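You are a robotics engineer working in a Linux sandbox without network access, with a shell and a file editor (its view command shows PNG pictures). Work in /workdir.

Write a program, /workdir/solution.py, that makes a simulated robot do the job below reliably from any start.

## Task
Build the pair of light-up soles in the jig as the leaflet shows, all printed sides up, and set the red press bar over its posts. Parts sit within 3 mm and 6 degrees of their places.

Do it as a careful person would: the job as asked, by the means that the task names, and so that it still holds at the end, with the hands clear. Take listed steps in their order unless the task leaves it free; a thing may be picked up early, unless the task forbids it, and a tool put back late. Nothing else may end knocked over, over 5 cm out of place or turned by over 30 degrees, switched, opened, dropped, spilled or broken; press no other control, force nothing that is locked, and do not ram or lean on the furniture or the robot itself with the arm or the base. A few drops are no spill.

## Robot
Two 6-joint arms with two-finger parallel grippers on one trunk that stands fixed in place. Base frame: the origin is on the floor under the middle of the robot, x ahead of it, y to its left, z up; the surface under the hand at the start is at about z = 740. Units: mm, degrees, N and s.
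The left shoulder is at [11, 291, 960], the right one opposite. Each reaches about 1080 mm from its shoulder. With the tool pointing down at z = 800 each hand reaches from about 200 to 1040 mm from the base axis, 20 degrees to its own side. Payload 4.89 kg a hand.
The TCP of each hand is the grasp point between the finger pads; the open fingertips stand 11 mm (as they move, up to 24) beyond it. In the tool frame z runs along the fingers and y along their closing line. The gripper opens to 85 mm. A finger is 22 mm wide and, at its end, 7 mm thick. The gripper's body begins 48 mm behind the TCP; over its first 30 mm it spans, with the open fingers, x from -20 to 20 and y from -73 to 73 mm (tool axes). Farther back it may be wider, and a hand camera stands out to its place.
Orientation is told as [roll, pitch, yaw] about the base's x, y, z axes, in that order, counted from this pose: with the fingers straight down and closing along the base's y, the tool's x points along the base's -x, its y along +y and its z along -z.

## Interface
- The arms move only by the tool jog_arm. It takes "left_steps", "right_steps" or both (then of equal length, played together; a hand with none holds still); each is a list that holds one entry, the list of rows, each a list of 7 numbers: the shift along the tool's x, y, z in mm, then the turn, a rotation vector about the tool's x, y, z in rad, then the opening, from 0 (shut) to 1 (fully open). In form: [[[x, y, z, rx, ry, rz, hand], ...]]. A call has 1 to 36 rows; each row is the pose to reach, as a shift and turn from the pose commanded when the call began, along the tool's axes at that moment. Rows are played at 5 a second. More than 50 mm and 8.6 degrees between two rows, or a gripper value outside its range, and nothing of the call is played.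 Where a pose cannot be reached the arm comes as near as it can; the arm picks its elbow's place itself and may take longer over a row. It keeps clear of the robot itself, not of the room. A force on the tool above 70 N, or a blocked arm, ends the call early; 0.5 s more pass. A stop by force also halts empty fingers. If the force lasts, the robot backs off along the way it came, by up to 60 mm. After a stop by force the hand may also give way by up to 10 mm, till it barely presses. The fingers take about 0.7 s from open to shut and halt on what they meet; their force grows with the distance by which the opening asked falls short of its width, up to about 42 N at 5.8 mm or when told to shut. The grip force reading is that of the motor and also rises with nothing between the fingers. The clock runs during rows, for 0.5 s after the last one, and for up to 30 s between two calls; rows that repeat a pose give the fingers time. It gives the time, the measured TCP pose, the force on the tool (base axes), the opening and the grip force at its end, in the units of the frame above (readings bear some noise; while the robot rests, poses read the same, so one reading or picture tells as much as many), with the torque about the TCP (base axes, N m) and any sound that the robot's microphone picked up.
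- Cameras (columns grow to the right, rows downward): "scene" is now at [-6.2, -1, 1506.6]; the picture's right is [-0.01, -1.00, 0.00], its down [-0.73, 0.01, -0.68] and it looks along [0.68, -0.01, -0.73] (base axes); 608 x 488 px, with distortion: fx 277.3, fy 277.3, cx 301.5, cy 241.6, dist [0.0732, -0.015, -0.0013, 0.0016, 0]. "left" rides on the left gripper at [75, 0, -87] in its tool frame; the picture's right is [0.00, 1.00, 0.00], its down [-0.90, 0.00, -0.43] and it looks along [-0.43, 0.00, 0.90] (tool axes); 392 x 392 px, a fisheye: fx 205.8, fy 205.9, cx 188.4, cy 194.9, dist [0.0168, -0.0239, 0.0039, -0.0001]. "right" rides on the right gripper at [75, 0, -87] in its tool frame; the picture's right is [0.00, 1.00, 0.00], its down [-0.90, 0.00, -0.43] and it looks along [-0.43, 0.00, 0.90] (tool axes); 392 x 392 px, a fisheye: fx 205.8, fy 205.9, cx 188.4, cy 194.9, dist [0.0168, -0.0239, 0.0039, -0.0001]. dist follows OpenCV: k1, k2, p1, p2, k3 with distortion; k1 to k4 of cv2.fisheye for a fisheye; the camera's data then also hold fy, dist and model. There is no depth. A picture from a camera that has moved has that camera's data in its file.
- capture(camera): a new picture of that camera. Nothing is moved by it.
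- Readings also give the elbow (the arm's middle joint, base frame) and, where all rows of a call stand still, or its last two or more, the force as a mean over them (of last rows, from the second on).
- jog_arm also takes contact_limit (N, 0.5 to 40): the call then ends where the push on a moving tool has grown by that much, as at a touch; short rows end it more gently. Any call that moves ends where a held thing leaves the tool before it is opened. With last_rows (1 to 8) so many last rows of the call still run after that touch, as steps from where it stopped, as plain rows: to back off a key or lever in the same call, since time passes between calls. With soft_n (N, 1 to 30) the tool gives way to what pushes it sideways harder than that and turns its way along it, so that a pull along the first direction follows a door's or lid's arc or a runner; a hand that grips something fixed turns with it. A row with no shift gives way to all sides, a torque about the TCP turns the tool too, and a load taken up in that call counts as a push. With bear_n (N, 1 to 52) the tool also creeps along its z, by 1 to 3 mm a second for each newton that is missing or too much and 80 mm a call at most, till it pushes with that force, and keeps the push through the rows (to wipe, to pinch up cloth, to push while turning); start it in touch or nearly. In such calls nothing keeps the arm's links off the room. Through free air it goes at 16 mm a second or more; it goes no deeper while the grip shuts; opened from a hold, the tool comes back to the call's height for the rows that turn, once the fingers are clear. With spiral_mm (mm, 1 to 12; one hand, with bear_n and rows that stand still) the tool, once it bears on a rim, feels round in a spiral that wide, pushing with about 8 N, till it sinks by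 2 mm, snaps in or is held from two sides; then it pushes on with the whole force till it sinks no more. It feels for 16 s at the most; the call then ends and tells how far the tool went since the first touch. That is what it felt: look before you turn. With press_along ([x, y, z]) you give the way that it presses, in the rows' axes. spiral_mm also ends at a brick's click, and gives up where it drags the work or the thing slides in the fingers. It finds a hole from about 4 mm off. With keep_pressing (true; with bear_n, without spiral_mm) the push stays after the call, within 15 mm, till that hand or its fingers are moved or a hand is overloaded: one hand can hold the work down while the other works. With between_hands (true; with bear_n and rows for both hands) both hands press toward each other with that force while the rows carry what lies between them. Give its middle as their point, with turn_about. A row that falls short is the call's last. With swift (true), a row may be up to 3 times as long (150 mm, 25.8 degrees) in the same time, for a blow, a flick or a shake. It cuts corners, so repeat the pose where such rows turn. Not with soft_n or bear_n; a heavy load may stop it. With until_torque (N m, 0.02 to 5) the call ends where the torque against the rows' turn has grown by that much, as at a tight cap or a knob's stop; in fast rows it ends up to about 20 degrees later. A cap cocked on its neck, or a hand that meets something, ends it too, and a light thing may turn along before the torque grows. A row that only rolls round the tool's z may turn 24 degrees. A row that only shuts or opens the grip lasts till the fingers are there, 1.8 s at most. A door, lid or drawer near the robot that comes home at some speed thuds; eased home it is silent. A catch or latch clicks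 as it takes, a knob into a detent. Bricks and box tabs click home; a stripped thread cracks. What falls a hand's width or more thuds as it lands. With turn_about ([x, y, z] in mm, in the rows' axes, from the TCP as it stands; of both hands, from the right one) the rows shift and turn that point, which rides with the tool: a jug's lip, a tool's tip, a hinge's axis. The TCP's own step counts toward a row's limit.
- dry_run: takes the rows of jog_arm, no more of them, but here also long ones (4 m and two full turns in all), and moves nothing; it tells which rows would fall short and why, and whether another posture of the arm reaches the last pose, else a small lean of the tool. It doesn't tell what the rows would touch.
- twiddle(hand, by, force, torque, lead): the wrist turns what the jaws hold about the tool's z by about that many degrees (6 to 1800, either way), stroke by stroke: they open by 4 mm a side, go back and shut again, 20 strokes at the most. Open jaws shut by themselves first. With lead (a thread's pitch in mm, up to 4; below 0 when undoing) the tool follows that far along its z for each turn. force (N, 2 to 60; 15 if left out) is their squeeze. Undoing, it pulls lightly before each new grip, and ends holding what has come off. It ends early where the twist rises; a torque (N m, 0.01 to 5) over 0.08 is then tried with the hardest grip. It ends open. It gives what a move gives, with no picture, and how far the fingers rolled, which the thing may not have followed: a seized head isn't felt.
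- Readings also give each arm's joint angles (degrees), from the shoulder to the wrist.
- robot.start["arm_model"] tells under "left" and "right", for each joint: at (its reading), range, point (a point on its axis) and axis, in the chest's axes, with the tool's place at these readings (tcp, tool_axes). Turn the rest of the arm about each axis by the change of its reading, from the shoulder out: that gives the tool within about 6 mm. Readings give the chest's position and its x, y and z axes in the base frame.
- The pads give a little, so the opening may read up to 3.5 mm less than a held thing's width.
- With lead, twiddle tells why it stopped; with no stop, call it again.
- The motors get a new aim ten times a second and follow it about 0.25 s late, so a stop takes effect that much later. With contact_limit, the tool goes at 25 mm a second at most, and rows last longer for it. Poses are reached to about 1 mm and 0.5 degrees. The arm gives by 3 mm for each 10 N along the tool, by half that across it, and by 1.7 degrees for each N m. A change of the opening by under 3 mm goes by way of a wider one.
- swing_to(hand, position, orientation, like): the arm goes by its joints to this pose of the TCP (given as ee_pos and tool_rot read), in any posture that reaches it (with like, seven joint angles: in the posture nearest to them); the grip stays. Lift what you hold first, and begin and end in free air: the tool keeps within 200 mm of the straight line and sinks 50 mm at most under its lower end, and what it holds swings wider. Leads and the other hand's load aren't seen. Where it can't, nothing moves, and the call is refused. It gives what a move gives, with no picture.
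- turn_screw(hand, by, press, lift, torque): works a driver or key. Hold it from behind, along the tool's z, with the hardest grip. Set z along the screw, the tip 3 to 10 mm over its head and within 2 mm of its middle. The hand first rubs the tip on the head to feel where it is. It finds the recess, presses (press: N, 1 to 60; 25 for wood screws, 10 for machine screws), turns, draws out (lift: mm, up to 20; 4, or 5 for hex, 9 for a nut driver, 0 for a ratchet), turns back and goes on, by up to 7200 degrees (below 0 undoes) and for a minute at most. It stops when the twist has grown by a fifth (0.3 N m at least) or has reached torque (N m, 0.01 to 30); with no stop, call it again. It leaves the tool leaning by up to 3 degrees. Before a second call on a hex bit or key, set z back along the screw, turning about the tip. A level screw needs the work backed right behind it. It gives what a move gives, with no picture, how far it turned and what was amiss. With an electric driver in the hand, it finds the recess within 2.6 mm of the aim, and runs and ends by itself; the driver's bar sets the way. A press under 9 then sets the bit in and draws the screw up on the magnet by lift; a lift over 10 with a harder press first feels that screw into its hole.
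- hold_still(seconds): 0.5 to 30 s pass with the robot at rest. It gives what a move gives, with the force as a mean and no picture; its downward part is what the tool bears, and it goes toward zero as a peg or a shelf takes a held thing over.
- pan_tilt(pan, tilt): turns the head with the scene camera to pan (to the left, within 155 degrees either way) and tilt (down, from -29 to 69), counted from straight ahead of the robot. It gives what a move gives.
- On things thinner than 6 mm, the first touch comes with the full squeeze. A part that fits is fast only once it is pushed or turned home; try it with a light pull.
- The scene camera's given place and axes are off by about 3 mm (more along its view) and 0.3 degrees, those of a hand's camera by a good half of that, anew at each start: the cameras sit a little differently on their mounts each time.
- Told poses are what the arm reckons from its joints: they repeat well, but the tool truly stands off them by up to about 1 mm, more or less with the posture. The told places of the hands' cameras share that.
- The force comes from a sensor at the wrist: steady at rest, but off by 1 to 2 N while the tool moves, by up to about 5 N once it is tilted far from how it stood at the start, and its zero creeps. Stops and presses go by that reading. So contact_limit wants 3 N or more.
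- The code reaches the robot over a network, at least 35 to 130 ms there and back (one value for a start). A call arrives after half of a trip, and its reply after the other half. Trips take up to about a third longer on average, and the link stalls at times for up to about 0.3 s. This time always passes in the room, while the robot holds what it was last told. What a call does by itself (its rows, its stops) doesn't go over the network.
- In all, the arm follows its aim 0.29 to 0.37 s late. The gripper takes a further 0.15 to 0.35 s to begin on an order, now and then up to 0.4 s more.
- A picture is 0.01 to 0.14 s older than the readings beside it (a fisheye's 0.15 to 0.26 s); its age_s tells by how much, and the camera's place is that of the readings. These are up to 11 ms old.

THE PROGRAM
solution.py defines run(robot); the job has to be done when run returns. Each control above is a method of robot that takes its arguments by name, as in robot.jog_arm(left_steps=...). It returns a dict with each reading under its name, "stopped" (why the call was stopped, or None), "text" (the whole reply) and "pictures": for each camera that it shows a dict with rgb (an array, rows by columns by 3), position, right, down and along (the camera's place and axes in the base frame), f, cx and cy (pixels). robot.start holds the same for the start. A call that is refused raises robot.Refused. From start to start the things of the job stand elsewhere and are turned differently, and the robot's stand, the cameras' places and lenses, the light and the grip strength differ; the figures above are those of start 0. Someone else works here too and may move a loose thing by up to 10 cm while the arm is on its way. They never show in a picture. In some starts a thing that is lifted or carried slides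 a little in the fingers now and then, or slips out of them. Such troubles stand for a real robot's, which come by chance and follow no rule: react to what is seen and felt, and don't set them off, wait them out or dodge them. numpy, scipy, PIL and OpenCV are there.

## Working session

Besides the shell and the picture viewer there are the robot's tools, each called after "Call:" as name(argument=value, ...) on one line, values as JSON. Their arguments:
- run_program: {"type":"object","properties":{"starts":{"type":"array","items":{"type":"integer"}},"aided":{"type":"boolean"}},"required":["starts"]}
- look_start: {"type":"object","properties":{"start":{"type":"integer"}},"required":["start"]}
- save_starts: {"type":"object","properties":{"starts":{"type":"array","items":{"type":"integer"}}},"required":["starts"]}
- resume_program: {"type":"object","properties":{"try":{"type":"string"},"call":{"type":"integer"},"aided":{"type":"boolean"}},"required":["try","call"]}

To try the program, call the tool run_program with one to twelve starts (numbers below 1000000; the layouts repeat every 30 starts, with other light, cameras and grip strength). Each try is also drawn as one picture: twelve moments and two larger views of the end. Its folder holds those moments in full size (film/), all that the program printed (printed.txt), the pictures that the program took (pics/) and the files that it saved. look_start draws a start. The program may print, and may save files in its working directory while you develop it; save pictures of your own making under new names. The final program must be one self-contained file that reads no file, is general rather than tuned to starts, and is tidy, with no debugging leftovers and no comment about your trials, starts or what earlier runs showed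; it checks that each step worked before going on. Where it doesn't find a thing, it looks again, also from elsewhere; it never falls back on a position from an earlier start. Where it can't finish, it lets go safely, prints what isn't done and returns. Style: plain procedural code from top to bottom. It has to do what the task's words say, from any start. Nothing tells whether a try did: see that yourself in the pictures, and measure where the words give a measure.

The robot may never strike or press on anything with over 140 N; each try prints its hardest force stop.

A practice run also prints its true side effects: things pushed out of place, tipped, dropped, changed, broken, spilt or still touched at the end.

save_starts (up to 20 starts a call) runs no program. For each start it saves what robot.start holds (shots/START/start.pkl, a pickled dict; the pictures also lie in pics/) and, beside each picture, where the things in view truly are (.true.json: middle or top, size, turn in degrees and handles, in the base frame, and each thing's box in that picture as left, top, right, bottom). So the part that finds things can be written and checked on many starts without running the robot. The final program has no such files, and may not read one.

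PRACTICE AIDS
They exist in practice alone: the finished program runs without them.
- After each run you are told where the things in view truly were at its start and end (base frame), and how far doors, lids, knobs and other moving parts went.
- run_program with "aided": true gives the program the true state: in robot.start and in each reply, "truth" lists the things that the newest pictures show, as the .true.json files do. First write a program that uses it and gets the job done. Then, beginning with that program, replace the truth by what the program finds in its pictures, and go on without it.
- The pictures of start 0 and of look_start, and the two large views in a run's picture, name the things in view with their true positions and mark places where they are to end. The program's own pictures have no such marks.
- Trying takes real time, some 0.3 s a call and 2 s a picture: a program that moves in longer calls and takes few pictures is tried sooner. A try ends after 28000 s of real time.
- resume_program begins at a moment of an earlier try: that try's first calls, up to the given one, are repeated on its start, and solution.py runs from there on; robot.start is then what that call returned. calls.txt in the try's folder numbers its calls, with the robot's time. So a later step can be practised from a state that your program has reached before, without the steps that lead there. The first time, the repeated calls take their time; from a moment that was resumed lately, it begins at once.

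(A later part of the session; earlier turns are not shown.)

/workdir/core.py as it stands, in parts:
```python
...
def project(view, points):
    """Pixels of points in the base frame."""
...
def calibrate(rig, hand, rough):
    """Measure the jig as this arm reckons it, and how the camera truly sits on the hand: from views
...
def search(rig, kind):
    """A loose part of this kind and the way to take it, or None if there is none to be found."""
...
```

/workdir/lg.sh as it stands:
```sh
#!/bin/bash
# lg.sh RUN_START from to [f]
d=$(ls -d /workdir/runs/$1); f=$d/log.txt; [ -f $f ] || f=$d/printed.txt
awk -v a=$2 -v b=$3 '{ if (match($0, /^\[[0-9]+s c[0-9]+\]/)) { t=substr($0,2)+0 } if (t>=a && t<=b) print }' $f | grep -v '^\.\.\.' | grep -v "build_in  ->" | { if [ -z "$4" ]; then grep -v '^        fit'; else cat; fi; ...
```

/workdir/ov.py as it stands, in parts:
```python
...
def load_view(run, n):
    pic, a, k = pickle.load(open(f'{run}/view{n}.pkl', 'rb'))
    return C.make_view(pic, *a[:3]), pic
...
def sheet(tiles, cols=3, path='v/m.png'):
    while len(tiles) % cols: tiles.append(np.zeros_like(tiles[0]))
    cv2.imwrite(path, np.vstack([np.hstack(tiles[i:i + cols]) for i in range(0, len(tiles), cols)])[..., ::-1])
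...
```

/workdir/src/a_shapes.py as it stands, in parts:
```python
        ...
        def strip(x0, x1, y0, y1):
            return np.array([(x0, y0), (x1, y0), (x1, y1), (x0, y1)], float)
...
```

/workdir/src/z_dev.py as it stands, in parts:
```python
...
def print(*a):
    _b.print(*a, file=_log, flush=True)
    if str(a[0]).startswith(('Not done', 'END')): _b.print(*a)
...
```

Call:
run_program(starts=[1,2,3,4,5,6,7,8,9,10], aided=true)

```text
start 1: the program ran to its end; ended at 245 s after 143 calls; force stops 0; side effects: none; picture: runs/011_start1/film.png
truly, at the start (base frame, mm): left outsole middle [654.0, -45.0, 749.0], turned -74.0 degrees; light module middle [494.0, 235.0, 746.0], turned 177.0 degrees; arch support middle [733.0, -183.0, 746.0], turned 91.0 degrees; toe cushion middle [883.0, -123.0, 746.0], turned -37.0 degrees; left midsole middle [532.0, 480.0, 759.0], turned -99.0 degrees; left insole middle [593.0, -263.0, 758.0], turned -87.0 degrees; right outsole middle [705.0, 353.0, 749.0], turned -99.0 degrees; light module middle [692.0, 441.0, 746.0], turned 42.0 degrees; arch support middle [759.0, -236.0, 746.0], turned 75.0 degrees; toe cushion middle [936.0, -237.0, 746.0], turned -54.0 degrees; right midsole middle [585.0, -171.0, 759.0], turned -84.0 degrees; right insole middle [545.0, 572.0, 758.0], turned -96.0 degrees; press bar middle [684.0, -387.0, 752.0], turned -164.0 degrees; wooden rest middle [586.0, -217.0, 748.0], turned -85.0 degrees; leaflet middle [944.0, 207.0, 873.0], turned -88.0 degrees; wooden rest middle [536.0, 527.0, 748.0], turned -98.0 degrees
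truly, at the end (base frame, mm): left outsole middle [615.0, 202.0, 757.0], turned -90.0 degrees; light module middle [528.0, 142.0, 764.0], turned 157.0 degrees; arch support middle [733.0, -183.0, 746.0], turned 91.0 degrees; toe cushion middle [883.0, -123.0, 746.0], turned -37.0 degrees; left midsole middle [532.0, 480.0, 759.0], turned -99.0 degrees; left insole middle [593.0, -263.0, 758.0], turned -87.0 degrees; right outsole middle [615.0, 98.0, 757.0], turned -90.0 degrees; light module middle [561.0, 202.0, 758.0], turned 90.0 degrees; arch support middle [759.0, -236.0, 746.0], turned 75.0 degrees; toe cushion middle [936.0, -237.0, 746.0], turned -54.0 degrees; right midsole middle [585.0, -171.0, 759.0], turned -84.0 degrees; right insole middle [545.0, 572.0, 758.0], turned -96.0 degrees; press bar middle [684.0, -387.0, 752.0], turned -164.0 degrees; wooden rest middle [536.0, 527.0, 748.0], turned -98.0 degrees
Not done: light module
END [245s c143] 3 done; views 39 cpu 7

start 2: the program ran to its end; ended at 518 s after 314 calls; force stops 0; side effects: none; picture: runs/011_start2/film.png
truly, at the start (base frame, mm): left outsole middle [608.0, -69.0, 749.0], turned -96.0 degrees; light module middle [438.0, 491.0, 746.0], turned -94.0 degrees; arch support middle [796.0, -63.0, 746.0], turned 107.0 degrees; toe cushion middle [756.0, -162.0, 746.0], turned -14.0 degrees; left midsole middle [728.0, 308.0, 759.0], turned -81.0 degrees; left insole middle [611.0, -293.0, 758.0], turned -87.0 degrees; right outsole middle [417.0, 220.0, 749.0], turned -93.0 degrees; light module middle [730.0, 51.0, 746.0], turned 86.0 degrees; arch support middle [734.0, 135.0, 746.0], turned -62.0 degrees; toe cushion middle [802.0, -256.0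, 746.0], turned -123.0 degrees; right midsole middle [605.0, -200.0, 759.0], turned -84.0 degrees; right insole middle [711.0, 399.0, 758.0], turned -78.0 degrees; press bar middle [564.0, -377.0, 752.0], turned -178.0 degrees; wooden rest middle [605.0, -247.0, 748.0], turned -86.0 degrees; wooden rest middle [717.0, 353.0, 748.0], turned -79.0 degrees; leaflet middle [950.0, 92.0, 873.0], turned -92.0 degrees
truly, at the end (base frame, mm): left outsole middle [616.0, 153.0, 757.0], turned -90.0 degrees; left insole middle [615.0, 153.0, 766.0], turned -90.0 degrees; right outsole middle [616.0, 48.0, 757.0], turned -90.0 degrees; right insole middle [615.0, 48.0, 766.0], turned -90.0 degrees; press bar middle [570.0, 99.0, 780.0], turned -90.0 degrees; wooden rest middle [717.0, 353.0, 748.0], turned -79.0 degrees
END [518s c314] 13 done; views 70 cpu 17

start 3: the program ran to its end; ended at 557 s after 335 calls; force stops 0; side effects: none; picture: runs/011_start3/film.png
truly, at the start (base frame, mm): left outsole middle [556.0, -99.0, 749.0], turned -90.0 degrees; light module middle [794.0, 212.0, 746.0], turned -88.0 degrees; arch support middle [735.0, 94.0, 746.0], turned 21.0 degrees; toe cushion middle [828.0, -303.0, 746.0], turned -17.0 degrees; left midsole middle [660.0, 454.0, 759.0], turned -60.0 degrees; left insole middle [549.0, -302.0, 758.0], turned -85.0 degrees; right outsole middle [585.0, 306.0, 749.0], turned 106.0 degrees; light module middle [726.0, 289.0, 746.0], turned -100.0 degrees; arch support middle [798.0, 106.0, 746.0], turned -1.0 degrees; toe cushion middle [520.0, -421.0, 746.0], turned 142.0 degrees; right midsole middle [538.0, -210.0, 759.0], turned -82.0 degrees; right insole middle [611.0, 533.0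, 758.0], turned -57.0 degrees; press bar middle [759.0, -97.0, 752.0], turned 91.0 degrees; wooden rest middle [540.0, -256.0, 748.0], turned -83.0 degrees; leaflet middle [943.0, 138.0, 873.0], turned -90.0 degrees; wooden rest middle [633.0, 492.0, 748.0], turned -58.0 degrees
truly, at the end (base frame, mm): left outsole middle [616.0, 153.0, 757.0], turned -90.0 degrees; left insole middle [615.0, 153.0, 766.0], turned -90.0 degrees; right outsole middle [615.0, 47.0, 757.0], turned -90.0 degrees; right insole middle [615.0, 47.0, 766.0], turned -90.0 degrees; press bar middle [571.0, 100.0, 780.0], turned 90.0 degrees; wooden rest middle [633.0, 492.0, 748.0], turned -58.0 degrees; wooden rest middle [541.0, -254.0, 748.0], turned -83.0 degrees
END [557s c335] 13 done; views 77 cpu 19

start 4: the program ran to its end; ended at 707 s after 390 calls; force stops 0; side effects: none; picture: runs/011_start4/film.png
truly, at the start (base frame, mm): left outsole middle [660.0, 25.0, 749.0], turned 94.0 degrees; light module middle [851.0, 360.0, 746.0], turned 66.0 degrees; arch support middle [835.0, -14.0, 746.0], turned -147.0 degrees; toe cushion middle [926.0, -105.0, 746.0], turned 85.0 degrees; left midsole middle [633.0, 549.0, 759.0], turned -91.0 degrees; left insole middle [666.0, -192.0, 758.0], turned -72.0 degrees; right outsole middle [531.0, 394.0, 749.0], turned -114.0 degrees; light module middle [884.0, 562.0, 746.0], turned -18.0 degrees; arch support middle [878.0, 143.0, 746.0], turned -9.0 degrees; toe cushion middle [628.0, -381.0, 746.0], turned 4.0 degrees; right midsole middle [634.0, -104.0, 759.0], turned -69.0 degrees; right insole middle [632.0, 642.0, 758.0], turned -88.0 degrees; press bar middle [640.0, -297.0, 752.0],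 turned 1.0 degrees; wooden rest middle [647.0, -149.0, 748.0], turned -70.0 degrees
truly, at the end (base frame, mm): left outsole middle [716.0, 252.0, 757.0], turned -90.0 degrees; left insole middle [715.0, 252.0, 766.0], turned -90.0 degrees; right outsole middle [716.0, 147.0, 757.0], turned -90.0 degrees; right insole middle [716.0, 147.0, 766.0], turned -90.0 degrees; press bar middle [671.0, 201.0, 780.0], turned 90.0 degrees; wooden rest middle [631.0, 596.0, 748.0], turned -90.0 degrees
END [707s c390] 13 done; views 88 cpu 44

start 5: the program ran to its end; ended at 541 s after 328 calls; force stops 0; side effects: none; picture: runs/011_start5/film.png
truly, at the start (base frame, mm): left outsole middle [644.0, -123.0, 749.0], turned -103.0 degrees; light module middle [919.0, 365.0, 746.0], turned 22.0 degrees; arch support middle [773.0, -221.0, 746.0], turned 108.0 degrees; toe cushion middle [846.0, -61.0, 746.0], turned 3.0 degrees; left midsole middle [617.0, 386.0, 759.0], turned -94.0 degrees; left insole middle [616.0, -352.0, 758.0], turned -81.0 degrees; right outsole middle [570.0, 252.0, 749.0], turned 95.0 degrees; light module middle [789.0, 316.0, 746.0], turned -11.0 degrees; arch support middle [783.0, -100.0, 746.0], turned 130.0 degrees; toe cushion middle [839.0, -330.0, 746.0], turned 111.0 degrees; right midsole middle [599.0, -261.0, 759.0], turned -78.0 degrees; right insole middle [621.0, 478.0, 758.0], turned -91.0 degrees; press bar middle [724.0, -513.0, 752.0], turned -26.0 degrees; wooden rest middle [605.0, -307.0, 748.0], turned -79.0 degrees; wooden rest middle [616.0, 432.0, 748.0], turned -92.0 degrees
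truly, at the end (base frame, mm): left outsole middle [715.0, 102.0, 757.0], turned -90.0 degrees; left insole middle [714.0, 102.0, 766.0], turned -90.0 degrees; right outsole middle [716.0, -3.0, 757.0], turned -90.0 degrees; right insole middle [715.0, -2.0, 766.0], turned -90.0 degrees; press bar middle [670.0, 49.0, 780.0], turned 90.0 degrees; wooden rest middle [616.0, 432.0, 748.0], turned -92.0 degrees; wooden rest middle [605.0, -307.0, 748.0], turned -79.0 degrees
END [541s c328] 13 done; views 74 cpu 18

start 6: the program ran to its end; ended at 561 s after 322 calls; force stops 0; side effects: none; picture: runs/011_start6/film.png
truly, at the start (base frame, mm): left outsole middle [597.0, 18.0, 749.0], turned -98.0 degrees; light module middle [680.0, 371.0, 746.0], turned -115.0 degrees; arch support middle [738.0, 24.0, 746.0], turned -53.0 degrees; toe cushion middle [836.0, -72.0, 746.0], turned -176.0 degrees; left midsole middle [487.0, 501.0, 759.0], turned -80.0 degrees; left insole middle [569.0, -195.0, 758.0], turned -102.0 degrees; right outsole middle [462.0, 360.0, 749.0], turned 103.0 degrees; light module middle [643.0, 613.0, 746.0], turned 148.0 degrees; arch support middle [746.0, -202.0, 746.0], turned 124.0 degrees; toe cushion middle [824.0, -215.0, 746.0], turned 60.0 degrees; right midsole middle [586.0, -104.0, 759.0], turned -99.0 degrees; right insole middle [468.0, 592.0, 758.0], turned -77.0 degrees; press bar middle [665.0, -344.0, 752.0], turned 28.0 degrees; wooden rest middle [574.0, -149.0, 748.0], turned -101.0 degrees
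truly, at the end (base frame, mm): left outsole middle [616.0, 252.0, 757.0], turned -90.0 degrees; left insole middle [615.0, 252.0, 766.0], turned -91.0 degrees; right outsole middle [615.0, 147.0, 757.0], turned -91.0 degrees; right insole middle [616.0, 147.0, 766.0], turned -91.0 degrees; press bar middle [571.0, 200.0, 780.0], turned 90.0 degrees; wooden rest middle [475.0, 548.0, 748.0], turned -78.0 degrees; green last middle [620.0, -870.0, 773.0], turned -102.0 degrees
END [561s c322] 13 done; views 75 cpu 19

start 7: the program ran to its end; ended at 564 s after 330 calls; force stops 0; side effects: none; picture: runs/011_start7/film.png
truly, at the start (base frame, mm): left outsole middle [613.0, -114.0, 749.0], turned -110.0 degrees; light module middle [925.0, 420.0, 746.0], turned 139.0 degrees; arch support middle [811.0, -36.0, 746.0], turned -49.0 degrees; toe cushion middle [870.0, -179.0, 746.0], turned -83.0 degrees; left midsole middle [680.0, 441.0, 759.0], turned -68.0 degrees; left insole middle [572.0, -337.0, 758.0], turned -84.0 degrees; right outsole middle [745.0, 274.0, 749.0], turned -93.0 degrees; light module middle [784.0, 116.0, 746.0], turned 28.0 degrees; arch support middle [834.0, -94.0, 746.0], turned -13.0 degrees; toe cushion middle [849.0, 132.0, 746.0], turned 11.0 degrees; right midsole middle [560.0, -244.0, 759.0], turned -81.0 degrees; right insole middle [643.0, 526.0, 758.0], turned -65.0 degrees; press bar middle [690.0, -438.0, 752.0], turned 178.0 degrees; wooden rest middle [563.0, -291.0, 748.0], turned -83.0 degrees
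truly, at the end (base frame, mm): left outsole middle [665.0, 153.0, 757.0], turned -90.0 degrees; left insole middle [665.0, 152.0, 766.0], turned -90.0 degrees; right outsole middle [665.0, 47.0, 757.0], turned -90.0 degrees; right insole middle [664.0, 47.0, 766.0], turned -90.0 degrees; press bar middle [621.0, 100.0, 780.0], turned -90.0 degrees; wooden rest middle [660.0, 482.0, 748.0], turned -66.0 degrees; wooden rest middle [563.0, -291.0, 748.0], turned -83.0 degrees
END [564s c330] 13 done; views 74 cpu 18

start 8: the program ran to its end; ended at 572 s after 339 calls; force stops 0; side effects: none; picture: runs/011_start8/film.png
truly, at the start (base frame, mm): left outsole middle [550.0, -77.0, 749.0], turned -108.0 degrees; light module middle [735.0, 278.0, 746.0], turned 39.0 degrees; arch support middle [495.0, 62.0, 746.0], turned -150.0 degrees; toe cushion middle [719.0, -132.0, 746.0], turned -37.0 degrees; left midsole middle [560.0, 435.0, 759.0], turned -106.0 degrees; left insole middle [543.0, -292.0, 758.0], turned -85.0 degrees; right outsole middle [529.0, 268.0, 749.0], turned -82.0 degrees; light module middle [676.0, 264.0, 746.0], turned 161.0 degrees; arch support middle [782.0, -308.0, 746.0], turned 86.0 degrees; toe cushion middle [621.0, -455.0, 746.0], turned 125.0 degrees; right midsole middle [533.0, -200.0, 759.0], turned -82.0 degrees; right insole middle [583.0, 525.0, 758.0], turned -103.0 degrees; press bar middle [640.0, -390.0, 752.0], turned 0.0 degrees; wooden rest middle [535.0, -246.0, 748.0], turned -84.0 degrees; leaflet middle [926.0, 29.0, 873.0], turned -95.0 degrees
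truly, at the end (base frame, mm): left outsole middle [615.0, 152.0, 757.0], turned -90.0 degrees; left insole middle [614.0, 152.0, 766.0], turned -90.0 degrees; right outsole middle [616.0, 47.0, 757.0], turned -90.0 degrees; right insole middle [615.0, 47.0, 766.0], turned -90.0 degrees; press bar middle [570.0, 99.0, 780.0], turned 90.0 degrees; wooden rest middle [569.0, 483.0, 748.0], turned -104.0 degrees; wooden rest middle [535.0, -246.0, 748.0], turned -84.0 degrees
END [572s c339] 13 done; views 76 cpu 21

start 9: the program ran to its end; ended at 561 s after 326 calls; force stops 0; side effects: none; picture: runs/011_start9/film.png
truly, at the start (base frame, mm): left outsole middle [551.0, -27.0, 749.0], turned -118.0 degrees; light module middle [873.0, 462.0, 746.0], turned -61.0 degrees; arch support middle [775.0, -175.0, 746.0], turned -41.0 degrees; toe cushion middle [953.0, -189.0, 746.0], turned 47.0 degrees; left midsole middle [683.0, 510.0, 759.0], turned -75.0 degrees; left insole middle [597.0, -268.0, 758.0], turned -108.0 degrees; right outsole middle [736.0, 364.0, 749.0], turned 108.0 degrees; light module middle [814.0, 247.0, 746.0], turned 99.0 degrees; arch support middle [876.0, -165.0, 746.0], turned 61.0 degrees; toe cushion middle [801.0, -234.0, 746.0], turned 163.0 degrees; right midsole middle [623.0, -179.0, 759.0], turned -105.0 degrees; right insole middle [657.0, 599.0, 758.0], turned -72.0 degrees; press bar middle [651.0, -385.0, 752.0], turned -14.0 degrees; wooden rest middle [607.0, -223.0, 748.0], turned -106.0 degrees
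truly, at the end (base frame, mm): left outsole middle [665.0, 203.0, 757.0], turned -90.0 degrees; left insole middle [665.0, 203.0, 766.0], turned -90.0 degrees; right outsole middle [665.0, 98.0, 757.0], turned -90.0 degrees; right insole middle [665.0, 98.0, 766.0], turned -90.0 degrees; press bar middle [620.0, 150.0, 780.0], turned 90.0 degrees; wooden rest middle [667.0, 554.0, 748.0], turned -73.0 degrees
END [561s c326] 13 done; views 75 cpu 19

start 10: the program ran to its end; ended at 555 s after 322 calls; force stops 0; side effects: none; picture: runs/011_start10/film.png
truly, at the start (base frame, mm): left outsole middle [628.0, -24.0, 749.0], turned -102.0 degrees; light module middle [803.0, 448.0, 746.0], turned 150.0 degrees; arch support middle [758.0, 61.0, 746.0], turned -136.0 degrees; toe cushion middle [808.0, -52.0, 746.0], turned -35.0 degrees; left midsole middle [563.0, 492.0, 759.0], turned -96.0 degrees; left insole middle [606.0, -247.0, 758.0], turned -96.0 degrees; right outsole middle [671.0, 345.0, 749.0], turned -98.0 degrees; light module middle [748.0, 259.0, 746.0], turned 82.0 degrees; arch support middle [818.0, -236.0, 746.0], turned 66.0 degrees; toe cushion middle [779.0, -185.0, 746.0], turned -16.0 degrees; right midsole middle [613.0, -154.0, 759.0], turned -93.0 degrees; right insole middle [570.0, 584.0, 758.0], turned -93.0 degrees; press bar middle [464.0, -382.0, 752.0], turned -27.0 degrees; wooden rest middle [563.0, 538.0, 748.0], turned -94.0 degrees; leaflet middle [962.0, 177.0, 873.0], turned -90.0 degrees; wooden rest middle [606.0, -200.0, 748.0], turned -94.0 degrees
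truly, at the end (base frame, mm): left outsole middle [615.0, 203.0, 757.0], turned -90.0 degrees; left insole middle [614.0, 203.0, 766.0], turned -90.0 degrees; right outsole middle [615.0, 97.0, 757.0], turned -90.0 degrees; right insole middle [615.0, 98.0, 766.0], turned -90.0 degrees; press bar middle [570.0, 150.0, 780.0], turned 90.0 degrees; wooden rest middle [564.0, 544.0, 748.0], turned -94.0 degrees
END [555s c322] 13 done; views 73 cpu 20
```

```bash
cd /workdir && cat > ev.sh <<'EOF'
#!/bin/bash
# ev.sh RUN : unusual events
for d in $(ls -d /workdir/runs/$1*| sort -V); do echo "== $(basename $d)"; awk '{ if (match($0, /^\[[0-9]+s c[0-9]+\]/)) t=substr($0,1,RLENGTH) }
 /left the tool/ {print t, "SLIP", $2, $4,$5,$6; next}
 /NOTE|out of reach/ {print t, substr($0,1,170); next}
 /move .* STOP/ && !/touch STOP/ {print t, substr($0,7,190); next}
 /identify .*None|grasp .*None|measure_held .*None|insert .*False|is_seated .*False|calibrate.*False|> set_down|> turn_over|survey/ {if (!/\[[0-9]s c/) print substr($0,1,90); next}
 /spiral/ {print t, "spiral"}' $d/log.txt; done
EOF
chmod +x ev.sh; ./ev.sh 011
```

```text
== 011_start1
[162s c96] > set_down [ left light module right (493.31 235.13 741.37 87.17 -0 -0) (-0.24 
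[189s c110] SLIP left (553.9 101.7 842.3
[191s c111]   insert  -> False 
[198s c116]   is_seated [left light module right] -> False 
[200s c118]   identify [light module] -> None 
[203s c120]   survey [] ->  
[207s c122]   identify [light module] -> None 
[220s c130]   identify [light module] -> None 
== 011_start2
== 011_start3
[165s c94]   grasp [light module right] -> None 
[243s c143] > set_down [ left arch support right (735.61 92.03 738.6 111.07 8.62 12.51) (0
[456s c273]   grasp [insole left] -> None 
== 011_start4
[326s c181] > set_down [ right toe cushion left (925.64 -104.56 739.7 0.01 -0.03 0.02) (-8
[511s c275]   grasp [insole left] -> None 
[565s c306] SLIP left (605 642.5 799.9
[566s c307]   insert  -> False 
[576s c313]   is_seated [left insole right] -> False 
[578s c315]   identify [insole] -> None 
[582s c317]   survey [] ->  
[585s c319] SLIP left (606.1 637 781.7
[598s c327]   grasp [insole right] -> None 
[662s c367]   is_seated [right press bar left] -> False 
== 011_start5
[241s c139]   grasp [arch support right] -> None 
[254s c147] > set_down [ right arch support right (783.69 -99.62 740.16 39.49 0 -0) (-0.14
== 011_start6
[141s c75]   grasp [light module left] -> None 
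[490s c281]   grasp [insole right] -> None 
== 011_start7
[136s c77] > set_down [ left light module left (783.94 117.21 741.17 118.15 0.01 -0) (0.22
[494s c289]   grasp [insole right] -> None 
== 011_start8
[234s c138]   grasp [arch support right] -> None 
[246s c146] > set_down [ left arch support right (495.48 63.14 740.59 119.37 0 -0) (0.1 -0
[504s c298]   grasp [insole right] -> None 
== 011_start9
[69s c35]   grasp [outsole left] -> None 
[321s c183] > set_down [ right toe cushion right (952.99 -188.11 739.24 0.05 0.02 0.01) (-
== 011_start10
[482s c280]   grasp [insole right] -> None 
```

```bash
cd /workdir && W=190 ./lg.sh 011_start1 140 250 | grep -v 'move left  ok\|move right  ok' | head -50
```

```text
[142s c81]   insert  -> True 
      offset [-0.26 -0.14 -0.2   0.3   0.44 -0.69] 0.8
[150s c88]   is_seated [left light module left] -> True 
        truth [('light mod', [494.0, 235.0, 746.0], 267.0, 0), ('light mod', [561.0, 202.0, 758.0], 180.0, 0)]
[150s c88] > inspect [ light module (493.59 233.59 740 15 0 0)] {}
[152s c90]   identify [light module] -> [left (493.31 235.13 741.37 87.17 -0 -0)] 
        truth [('light mod', [494.0, 235.0, 746.0], 267.0, 0), ('light mod', [561.0, 202.0, 758.0], 180.0, 0)]
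        print light module 0.147
[152s c90]   inspect  -> {hand=left grip=(0 0 30.22 270 0 0) width=28.20 direct=False cost=36.62 kind=light module side=right pose=(493.31 235.13 741.37 87.17 -0 -0) view= overturned=False} 
      move left touch ok (493.6 235.2 770.8 -2.9 0.1 0.2) want (493.26 235.17 771.09 -2.95 0 0) F [0.3, 1.1, 1.3] gap 37.5  
[162s c96]   grasp [light module right] -> (-0.24 -0.09 -30.23 89.95 0.1 0.02) 
[162s c96] > set_down [ left light module right (493.31 235.13 741.37 87.17 -0 -0) (-0.24 -0.09 -30.23 89.95 0.1 0.02) 28.20] {}
      move left touch STOP (450.3 159.8 771.2 -89.9 0 0.1) want (450.09 159.77 767.23 -90.01 -0.02 0) F [0.3, 0.0, 0.8] gap 28.0  
[172s c100]   set_down  -> (450 160 740 -0.06 0 0) 
[172s c100] > inspect [ light module (450 160 740 -0.06 0 0)] {}
[179s c104]   identify [light module] -> [left (449.03 159.08 741 0.73 0 0)] 
        truth [('light mod', [450.0, 159.0, 746.0], 181.0, 0), ('light mod', [561.0, 202.0, 758.0], 180.0, 0)]
        print light module 0.145
[179s c104]   inspect  -> {hand=left grip=(0 0 30.63 0 0 0) width=22.00 direct=True cost=3.83 kind=light module side=right pose=(449.03 159.08 741 0.73 0 0) view= overturned=False} 
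      move left touch ok (448.7 159.4 771.5 0.5 0 0) want (448.98 159.15 771.58 0.64 0 0) F [0.3, 0.4, 0.7] gap 30.8  
[189s c110]   grasp [light module right] -> (0.27 -0.25 -30.76 0.14 -0.04 0.01) 
[189s c110] > insert [ light module right left (0.27 -0.25 -30.76 0.14 -0.04 0.01) 22.00] {}
      move left  STOP (553.9 101.7 842.3 0 0.4 0) want (560.35 98.96 808.89 -0.03 0.04 0) F [0.6, 0.1, 0.6] gap 14.8 : the held thing left the tool; the commanded pose is now the  
[191s c111]   insert  -> False 
      offset [-0.43 -0.09  3.05 -0.01 -1.08 -0.19] 0.14
[198s c116]   is_seated [left light module right] -> False 
        truth [('light mod', [528.0, 142.0, 764.0], 247.0, 90), ('light mod', [561.0, 202.0, 758.0], 180.0, 0)]
[198s c116] > inspect [ light module (614.07 150.52 741.13 -0.06 0 0)] {}
[200s c118]   identify [light module] -> None 
        truth [('light mod', [528.0, 142.0, 764.0], 247.0, 90), ('light mod', [561.0, 202.0, 758.0], 180.0, 0)]
[200s c118]   inspect  -> None 
[203s c120]   survey [] ->  
        truth [('light mod', [528.0, 142.0, 764.0], 247.0, 90)]
[203s c120] > inspect [ light module (541.59 146.59 740 165 0 0)] {}
[207s c122]   identify [light module] -> None 
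        truth [('light mod', [528.0, 142.0, 764.0], 247.0, 90), ('light mod', [561.0, 202.0, 758.0], 180.0, 0)]
[207s c122]   inspect  -> None 
[217s c128] > inspect [ light module (526.59 136.59 740 165 0 0)] {}
[220s c130]   identify [light module] -> None 
        truth [('light mod', [528.0, 142.0, 764.0], 247.0, 90), ('light mod', [561.0, 202.0, 758.0], 180.0, 0)]
[220s c130]   inspect  -> None 
Not done: light module
END [245s c143] 3 done; views 39 cpu 7
```

```bash
cd /workdir && W=200 ./lg.sh 011_start4 555 707 | cut -c1-200 | grep -v "inspect  ->\|print" | head -70
```

```text
[556s c300]   identify [insole] -> [right (633.18 643.15 756.38 2.04 -0.06 -0.05)] 
        truth [('left inso', [716.0, 252.0, 766.0], 0.0, 0), ('right ins', [632.0, 643.0, 758.0], 2.0, 0)]
      move left touch ok (605.1 642.6 778.7 2.2 0.1 0.1) want (605.32 642.15 778.32 2.07 0 0) F [0.1, -0.1, 0.4] gap 60.0  
      move left  ok (605.2 642.6 778.9 2.2 0.1 0) want  F [-0.3, 0.0, 2.4] gap 51.6  
[565s c306]   grasp [insole right] -> (28.14 -0.52 -22.5 -0.13 0.13 -0.02) 
[565s c306] > insert [ insole right left (28.14 -0.52 -22.5 -0.13 0.13 -0.02) 50.70] {}
      move left  STOP (605 642.5 799.9 2.2 0.1 0) want (688.39 148.21 799.67 0.35 -0.13 0) F [-0.8, 0.4, -0.1] gap 44.4 : the held thing left the tool; the commanded pose is now the  
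[566s c307]   insert  -> False 
      move left  ok (605.2 642.2 799.1 2.2 0.1 0.1) want  F [-0.3, 0.8, 0.1] gap 59.2  
      offset [-4.14  0.16 14.98 -0.69 -0.18  0.23] 0.17
[576s c313]   is_seated [left insole right] -> False 
        truth [('left inso', [716.0, 252.0, 766.0], 0.0, 0), ('right ins', [633.0, 638.0, 758.0], 4.0, 0)]
[576s c313] > inspect [ insole (715.87 200.46 740.23 0.04 0 0)] {}
[578s c315]   identify [insole] -> None 
        truth [('left inso', [716.0, 252.0, 766.0], 0.0, 0), ('right ins', [633.0, 638.0, 758.0], 4.0, 0)]
[582s c317]   survey [] ->  
        truth []
[582s c317] > inspect [ insole (636.66 640.66 756 6 0 0)] {}
[585s c319]   identify [insole] -> [right (633.84 638.13 756.75 3.67 -0.09 -0.04)] 
        truth [('left inso', [716.0, 252.0, 766.0], 0.0, 0), ('right ins', [633.0, 638.0, 758.0], 4.0, 0)]
      move left touch ok (605.9 636.4 779.1 3.6 0.2 0) want (605.93 636.45 778.6 3.67 0 0) F [0.2, 0.4, 0.5] gap 60.4  
      move left  STOP (606.1 637 781.7 3.7 -0.1 -0.6) want  F [-0.8, 1.4, 1.0] gap 45.2 : the held thing left the tool; the commanded pose is now the  
      move left  ok (606.1 637 781.3 3.7 -0.1 -0.6) want  F [-0.4, 0.6, 0.4] gap 60.0  
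[598s c327]   grasp [insole right] -> None 
[598s c327] > inspect [ insole (633.84 638.13 756.75 3.67 -0.09 -0.04)] {}
[600s c329]   identify [insole] -> [right (635.07 633.14 756.64 4.11 -0.12 -0.04)] 
        truth [('left inso', [716.0, 252.0, 766.0], 0.0, 0), ('right ins', [634.0, 633.0, 758.0], 4.0, 0)]
      move left touch ok (673 636.1 775 4.2 -0.1 -0.1) want (673.16 635.91 775.15 4.11 0 0) F [0.2, 0.3, 0.7] gap 74.0  
      move left  ok (673 636.1 775 4.2 -0.1 -0.1) want  F [-0.4, 0.4, 0.9] gap 64.8  
[609s c335]   grasp [insole right] -> (-37.89 -0.1 -18.47 -0.09 0.01 -0.06) 
[609s c335] > insert [ insole right left (-37.89 -0.1 -18.47 -0.09 0.01 -0.06) 65.00] {}
[613s c337]   measure_held [left insole right] -> (-38.65 0.77 -18.46 -0.19 0.03 -0.04) 
      move left bear ok (755.4 147.2 784.7 0.3 -0.1 0) want  F [-1.6, 0.7, 4.4] gap 64.8  
      entered 1.0 of 1.5 goal [755.23 147.36 782.72   0.41  -0.03   0.  ] off [ 0.17 -0.16 -0.11]
[617s c339]   insert  -> True 
      move left  ok (755.4 147.2 784.7 0.4 -0.1 0.1) want  F [0.5, 0.5, 0.5] gap 70.0  
      offset [ 0.1  -0.32 -0.71 -0.13 -0.29  0.77] 0.83
[625s c346]   is_seated [left insole right] -> True 
        truth [('left inso', [716.0, 252.0, 766.0], 0.0, 0), ('right ins', [716.0, 147.0, 766.0], 0.0, 0)]
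[625s c346] > inspect [ press bar (638.64 -302.36 740 0 0 0)] {}
[634s c350]   identify [press bar] -> [left (640.03 -296.84 740.21 0.66 0.01 0.02)] 
        truth [('press bar', [640.0, -297.0, 752.0], 91.0, 0)]
      move right touch ok (639.8 -296.1 774.3 0.9 0 -0.1) want (639.94 -296.44 774.19 0.58 0 0) F [-0.3, 0.4, -0.9] gap 37.2  
      move right  ok (639.8 -296.1 774.3 0.4 0 -0.1) want  F [0.7, 0.1, -0.9] gap 28.0  
[643s c356]   grasp [press bar left] -> (0.14 -0.28 -34.34 0.18 0.06 0.14) 
[643s c356] > insert [ press bar left right (0.14 -0.28 -34.34 0.18 0.06 0.14) 28.00] {}
[647s c358]   measure_held [right press bar left] -> (0.8 1.27 -34.46 0.11 0.1 0.12) 
      move right bear ok (670.7 199.7 802.8 89.9 0 -0.1) want  F [-1.5, -0.4, 2.0] gap 28.0  
      entered 21.0 of 20.5 goal [671.   199.1  803.29  89.9   -0.1    0.  ] off [-0.3  0.6  0. ]
[652s c360]   insert  -> True 
      move right  ok (670.7 199.7 802.9 89.9 0 0) want  F [-0.3, 0.1, 0.0] gap 32.4  
      offset [ 1.08 -1.76  0.42 -0.05  0.64 -4.52] 0.73
[662s c367]   is_seated [right press bar left] -> False 
        truth [('press bar', [671.0, 200.0, 780.0], 180.0, 0)]
[662s c367] > inspect [ press bar (669.72 199.97 768.83 90.01 0 0)] {}
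[672s c371]   identify [press bar] -> [left (671.19 200.96 768.81 90.08 -0.07 1.17)] 
        truth [('press bar', [671.0, 200.0, 780.0], 180.0, 0)]
      move left touch ok (671.5 200.7 803.1 -90.1 -0.1 -0.1) want (671.46 200.42 802.99 -89.96 0 0) F [0.5, -0.5, 0.7] gap 37.2  
      move left  ok (670.6 200.4 803 -90.1 -0.1 0) want  F [-3.8, -0.4, 1.4] gap 28.0  
[682s c377]   grasp [press bar left] -> (-0.09 0.86 -34.25 -179.86 -0.49 0.54) 
[682s c377] > insert [ press bar left left (-0.09 0.86 -34.25 -179.86 -0.49 0.54) 28.00] {}
[684s c379]   measure_held [left press bar left] -> (0.2 0.31 -34.44 -179.95 -0.33 0.52) 
      move left bear ok (670.6 200.4 804.8 -90 -0.6 0.1) want  F [-0.4, 0.6, -1.6] gap 28.0  
      move left bear ok (670.7 201 803.2 -89.8 -0.2 -0.1) want (670.6 200.4 804.8 -90 -0.6 0.1) F [0.1, -0.1, 0.9] gap 28.0  
      entered 20.5 of 20.5 goal [670.56 200.83 803.17 -90.01  -0.33   0.  ] off [0.14 0.17 0.21]
[694s c382]   insert  -> True 
      move left  ok (670.4 200.7 802.3 -89.8 -0.2 0) want  F [-0.6, 0.1, 0.5] gap 32.4  
      offset [ 0.51 -0.39 -0.14  0.13 -0.38  0.32] 0.8
[704s c389]   is_seated [left press bar left] -> True 
        truth [('press bar', [671.0, 201.0, 780.0], 180.0, 0)]
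```

```bash
cd /workdir && cat > why.sh <<'EOF'
#!/bin/bash
# why.sh RUN pattern lines : lines before each match
for d in $(ls -d /workdir/runs/$1*| sort -V); do grep -B${3:-4} -E "$2" $d/log.txt | sed 's/ T \[[^]]*\]//; s/stopped in row [0-9]* ([a-z]* hand)//' | grep -v '^--' | cut -c1-${W:-170} | sed "1i == $(basename $d)"; done
EOF
chmod +x why.sh; ./why.sh 011 'grasp .*None' 3 | grep -v "print\|inspect"
```

```text
== 011_start3
        fit [23, 24] (794.16 211.43 740.89 1.9 0.04 0.01) q=0.47
        fit [24] (794.16 211.43 740.89 1.9 0.04 0.01) q=0.00
[165s c94]   grasp [light module right] -> None 
      move right touch ok (521.7 -303.4 778.9 5.1 0 0.2) want (521.56 -302.95 778.49 5.18 0 0) F [-0.2, -0.8, 0.8] gap 60.4  
      move right  ok (522.1 -303.3 781.7 5.1 -0.3 0) want  F [-1.1, -2.4, 8.4] gap 46.4  
      move right  ok (522.2 -303.4 781.3 5.1 -0.3 0.2) want  F [-0.1, -0.5, 0.3] gap 60.0  
[456s c273]   grasp [insole left] -> None 
== 011_start4
      move left touch ok (640.1 -199.5 778.7 18 -0.1 -0.1) want (640.2 -199.46 778.54 18.14 0 0) F [0.5, 0.2, 0.5] gap 60.0  
      move left  ok (640.3 -199.7 782.2 18 -0.3 0) want  F [0.3, -0.6, 5.6] gap 43.2  
      move left  ok (640.3 -199.7 782.3 18 -0.2 0.1) want  F [0.4, 0.3, 0.2] gap 60.0  
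[511s c275]   grasp [insole left] -> None 
      move left touch ok (605.9 636.4 779.1 3.6 0.2 0) want (605.93 636.45 778.6 3.67 0 0) F [0.2, 0.4, 0.5] gap 60.4  
      move left  STOP (606.1 637 781.7 3.7 -0.1 -0.6) want  F [-0.8, 1.4, 1.0] gap 45.2 : the held thing left the tool; the commanded pose is now the  
      move left  ok (606.1 637 781.3 3.7 -0.1 -0.6) want  F [-0.4, 0.6, 0.4] gap 60.0  
[598s c327]   grasp [insole right] -> None 
== 011_start5
        fit [33, 34] (783.45 -99.53 740.18 39.53 -0 0.08) q=0.58
        fit [34] (783.18 -99.36 740.21 39.52 -0.04 0.05) q=0.51
      move right touch STOP (783.4 -99.9 776.6 39.7 -0.1 0.3) want (783.45 -99.53 770.46 39.53 0 0) F [0.0, -0.2, 0.7] gap 25.7  
[241s c139]   grasp [arch support right] -> None 
== 011_start6
        fit [18, 19] (679.56 372.74 742.63 154.41 0.02 0) q=0.49
        fit [19] (679.56 372.74 742.63 154.41 0.02 0) q=0.00
[141s c75]   grasp [light module left] -> None 
      move left touch ok (440.4 586.8 778.1 13.2 0 -0.1) want (440.62 586.58 778.35 13.29 0 0) F [0.7, 0.4, 0.7] gap 59.9  
      move left  ok (440.9 587.5 781.3 13.2 -0.3 -0.4) want  F [-0.7, 1.3, 8.6] gap 45.2  
      move left  ok (441 587.7 782.7 13.2 -0.3 -0.4) want  F [0.4, 0.5, 0.1] gap 59.6  
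[490s c281]   grasp [insole right] -> None 
== 011_start7
      move left touch ok (617.2 514.4 777.9 25 0 0.2) want (617.6 514.21 777.87 25.27 0 0) F [0.7, -0.1, 0.4] gap 60.5  
      move left  ok (617.6 514.4 781.5 25.6 -0.3 -0.2) want  F [-0.9, 1.2, 7.9] gap 45.1  
      move left  ok (617.4 514.6 782.3 25.6 -0.3 -0.2) want  F [0.2, 0.2, -0.2] gap 59.6  
[494s c289]   grasp [insole right] -> None 
== 011_start8
        fit [33, 34] (495.22 63.01 740.57 119.55 -0.01 0) q=0.68
        fit [34] (495.19 62.94 740.52 119.55 -0.04 -0.03) q=0.69
      move left touch STOP (495.3 62.8 776.9 -60.5 -0.3 0.1) want (495.22 63.01 770.85 -60.45 0 0) F [0.2, -0.1, 0.4] gap 24.8  
[234s c138]   grasp [arch support right] -> None 
      move left touch ok (556.2 532.7 779.4 -13 -0.1 0.1) want (556.51 532.83 778.76 -13 0 0) F [0.9, 0.5, 0.5] gap 60.0  
      move left  ok (556.4 533.1 781.4 -13 -0.2 -0.1) want  F [0.1, 0.5, 7.3] gap 46.4  
      move left  ok (556.2 533 782.5 -13 -0.2 -0.2) want  F [0.3, 0.9, -0.4] gap 59.6  
[504s c298]   grasp [insole right] -> None 
== 011_start9
        fit [8, 9] (550.51 -27.28 740.63 -28.12 -0.14 0) q=0.45
        fit [9] (550.67 -27.12 740.65 -27.98 -0.14 -0.05) q=0.02
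[69s c35]   grasp [outsole left] -> None 
== 011_start10
      move left touch ok (541.9 587.6 779.1 -2.8 -0.1 -0.2) want (542.1 587.1 778.94 -2.97 0 0) F [-0.1, 0.5, 0.4] gap 60.5  
      move left  ok (541.9 587.6 779.1 -2.8 -0.2 -0.2) want  F [-0.1, 0.2, 2.0] gap 44.4  
      move left  ok (541.9 587.5 779.1 -2.8 -0.2 -0.2) want  F [0.3, 0.4, 0.9] gap 60.5  
[482s c280]   grasp [insole right] -> None 
```

```bash
cd /workdir && cat > stats.py <<'EOF'
import re,glob,sys,numpy as np,collections
np.set_printoptions(precision=1, suppress=True, linewidth=200)
num=lambda s:np.array([float(x) for x in re.findall(r'-?\d+\.?\d*',s)])
off=collections.defaultdict(list); ent=collections.defaultdict(list); pr=[]; wig=collections.Counter(); cnt=collections.Counter(); grey=[]
for d in sorted(sum((glob.glob(f'runs/{p}*') for p in sys.argv[1:]),[])):
    L=open(d+'/log.txt').read().split('\n'); kind=None
    for i,l in enumerate(L):
        m=re.search(r'> insert \[ ([a-z ]+?) (left|right) (left|right) \((.*?)\)',l)
        if m: kind=m[1]; held=num(m[4]); cnt[kind]+=1
        m=re.search(r'measure_held .*-> \((.*?)\)',l)
        if m:
            dd=num(m[1])-held; dd[3]=(dd[3]+180)%360-180
            if np.abs(dd).max()>2.2: print(d[5:],l[:12],kind,'slid',dd)
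        if 'move' in l and ' bear ' in l and 'want (' in l: wig[kind]+=1
        if ' entered ' in l: n=num(l); ent[kind].append((n[0],n[1]))
        if l.strip().startswith('offset') and 'insert  -> True' in '\n'.join(L[i-6:i]): off[kind].append(num(l))
        if 'pressed' in l: pr.append(num(l)[1])
        if l.strip().startswith('grey'): grey.append(num(l)[0])
for k in off:
    a=np.array(off[k]); print(k,cnt[k],'wiggles',wig[k],'\n  min',a.min(0)[:6],'max',a.max(0)[:6],'med',np.median(a,0)[:6],'q',np.sort(a[:,6])[:3].tolist())
for k in ent: a=np.array(ent[k]); print(k,'entered',np.percentile(a[:,0],[0,50,100]),'of',np.percentile(a[:,1],[0,50,100]))
print('pressed',np.percentile(pr,[0,50,100]),'grey',sorted(grey)[:4])
EOF
python3 stats.py 011; python3 - <<'EOF'
import ov, cv2, numpy as np, core as C
run='runs/011_start1'
tiles=[]
for n in range(26,31):
    v,p=ov.load_view(run,n)
    im=np.pad(np.clip(v['image'],0,255).astype(np.uint8),((60,60),(60,60),(0,0)))
    c,r=np.clip(np.round(C.project(v,np.array([528.,142,764]))).astype(int),0,390); h=45 if v['model']=='fisheye' else 20
    t=cv2.resize(im[r+60-h:r+60+h,c+60-h:c+60+h],(270,270),interpolation=cv2.INTER_CUBIC); cv2.putText(t,str(n),(4,14),0,0.5,(255,255,255)); tiles.append(t)
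ov.sheet(tiles,5)
EOF
```

```text
011_start2 [348s c206]  midsole slid [1.2 1.4 0.3 2.4 0.  0. ]
011_start3 [110s c61]   outsole slid [-0.5 -0.2 -2.8  1.2  4.3  0. ]
011_start4 [459s c246]  midsole slid [-0.6  2.3  0.1  2.  -0.1 -0.2]
011_start6 [457s c261]  insole slid [ 2.3 -1.4 -0.6 -1.5  0.4 -0. ]
outsole 20 wiggles 1 
  min [-0.4 -0.5 -0.3 -0.3 -0.8 -1.9] max [ 1.1  0.4  0.2  0.5 -0.   0.9] med [ 0.2  0.  -0.  -0.  -0.2 -0.1] q [0.59, 0.66, 0.7]
light module 20 wiggles 13 
  min [-0.7 -0.5 -0.5 -0.1 -0.5 -0.8] max [0.6 0.9 0.4 1.1 2.  1.9] med [ 0.   0.  -0.2  0.5  0.4 -0.1] q [0.61, 0.63, 0.67]
arch support 18 wiggles 3 
  min [-0.5 -0.7 -1.2 -0.6 -3.2 -2.6] max [ 0.6  0.7 -0.   0.7  2.3  3.4] med [ 0.1  0.  -0.7  0.  -0.8  0.2] q [0.71, 0.76, 0.89]
toe cushion 18 wiggles 1 
  min [-0.9 -0.3 -2.1  0.  -2.2 -3.5] max [ 1.3  0.8 -0.1  0.   5.6  1.8] med [ 0.5 -0.1 -1.1  0.   0.3 -0.6] q [0.73, 0.74, 0.77]
insole 19 wiggles 0 
  min [-0.8 -0.7 -1.  -0.3 -0.4 -1.9] max [0.6 0.5 0.5 0.2 0.6 1.8] med [ 0.  -0.2 -0.6 -0.1  0.  -0.1] q [0.74, 0.75, 0.77]
press bar 10 wiggles 2 
  min [-0.4 -1.8 -0.7 -0.2 -0.4 -4.5] max [1.1 0.6 0.4 0.1 0.6 1.9] med [ 0.   0.  -0.3 -0.1  0.2  1.1] q [0.68, 0.69, 0.73]
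outsole entered [3.9 5.1 5.5] of [5. 5. 5.]
light module entered [3.7 5.  5.7] of [5. 5. 5.]
arch support entered [4.8 5.5 6.2] of [5. 5. 5.]
toe cushion entered [4.7 5.5 6.4] of [5. 5. 5.]
midsole entered [2.3 3.  3.3] of [2.8 3.2 3.6]
insole entered [0.7 1.4 2.4] of [1.3 1.6 2.4]
press bar entered [20.3 20.9 21.2] of [20.5 20.5 20.5]
pressed [-0.4 -0.1  0.3] grey [np.float64(0.99), np.float64(1.0), np.float64(1.0), np.float64(1.0)]
```

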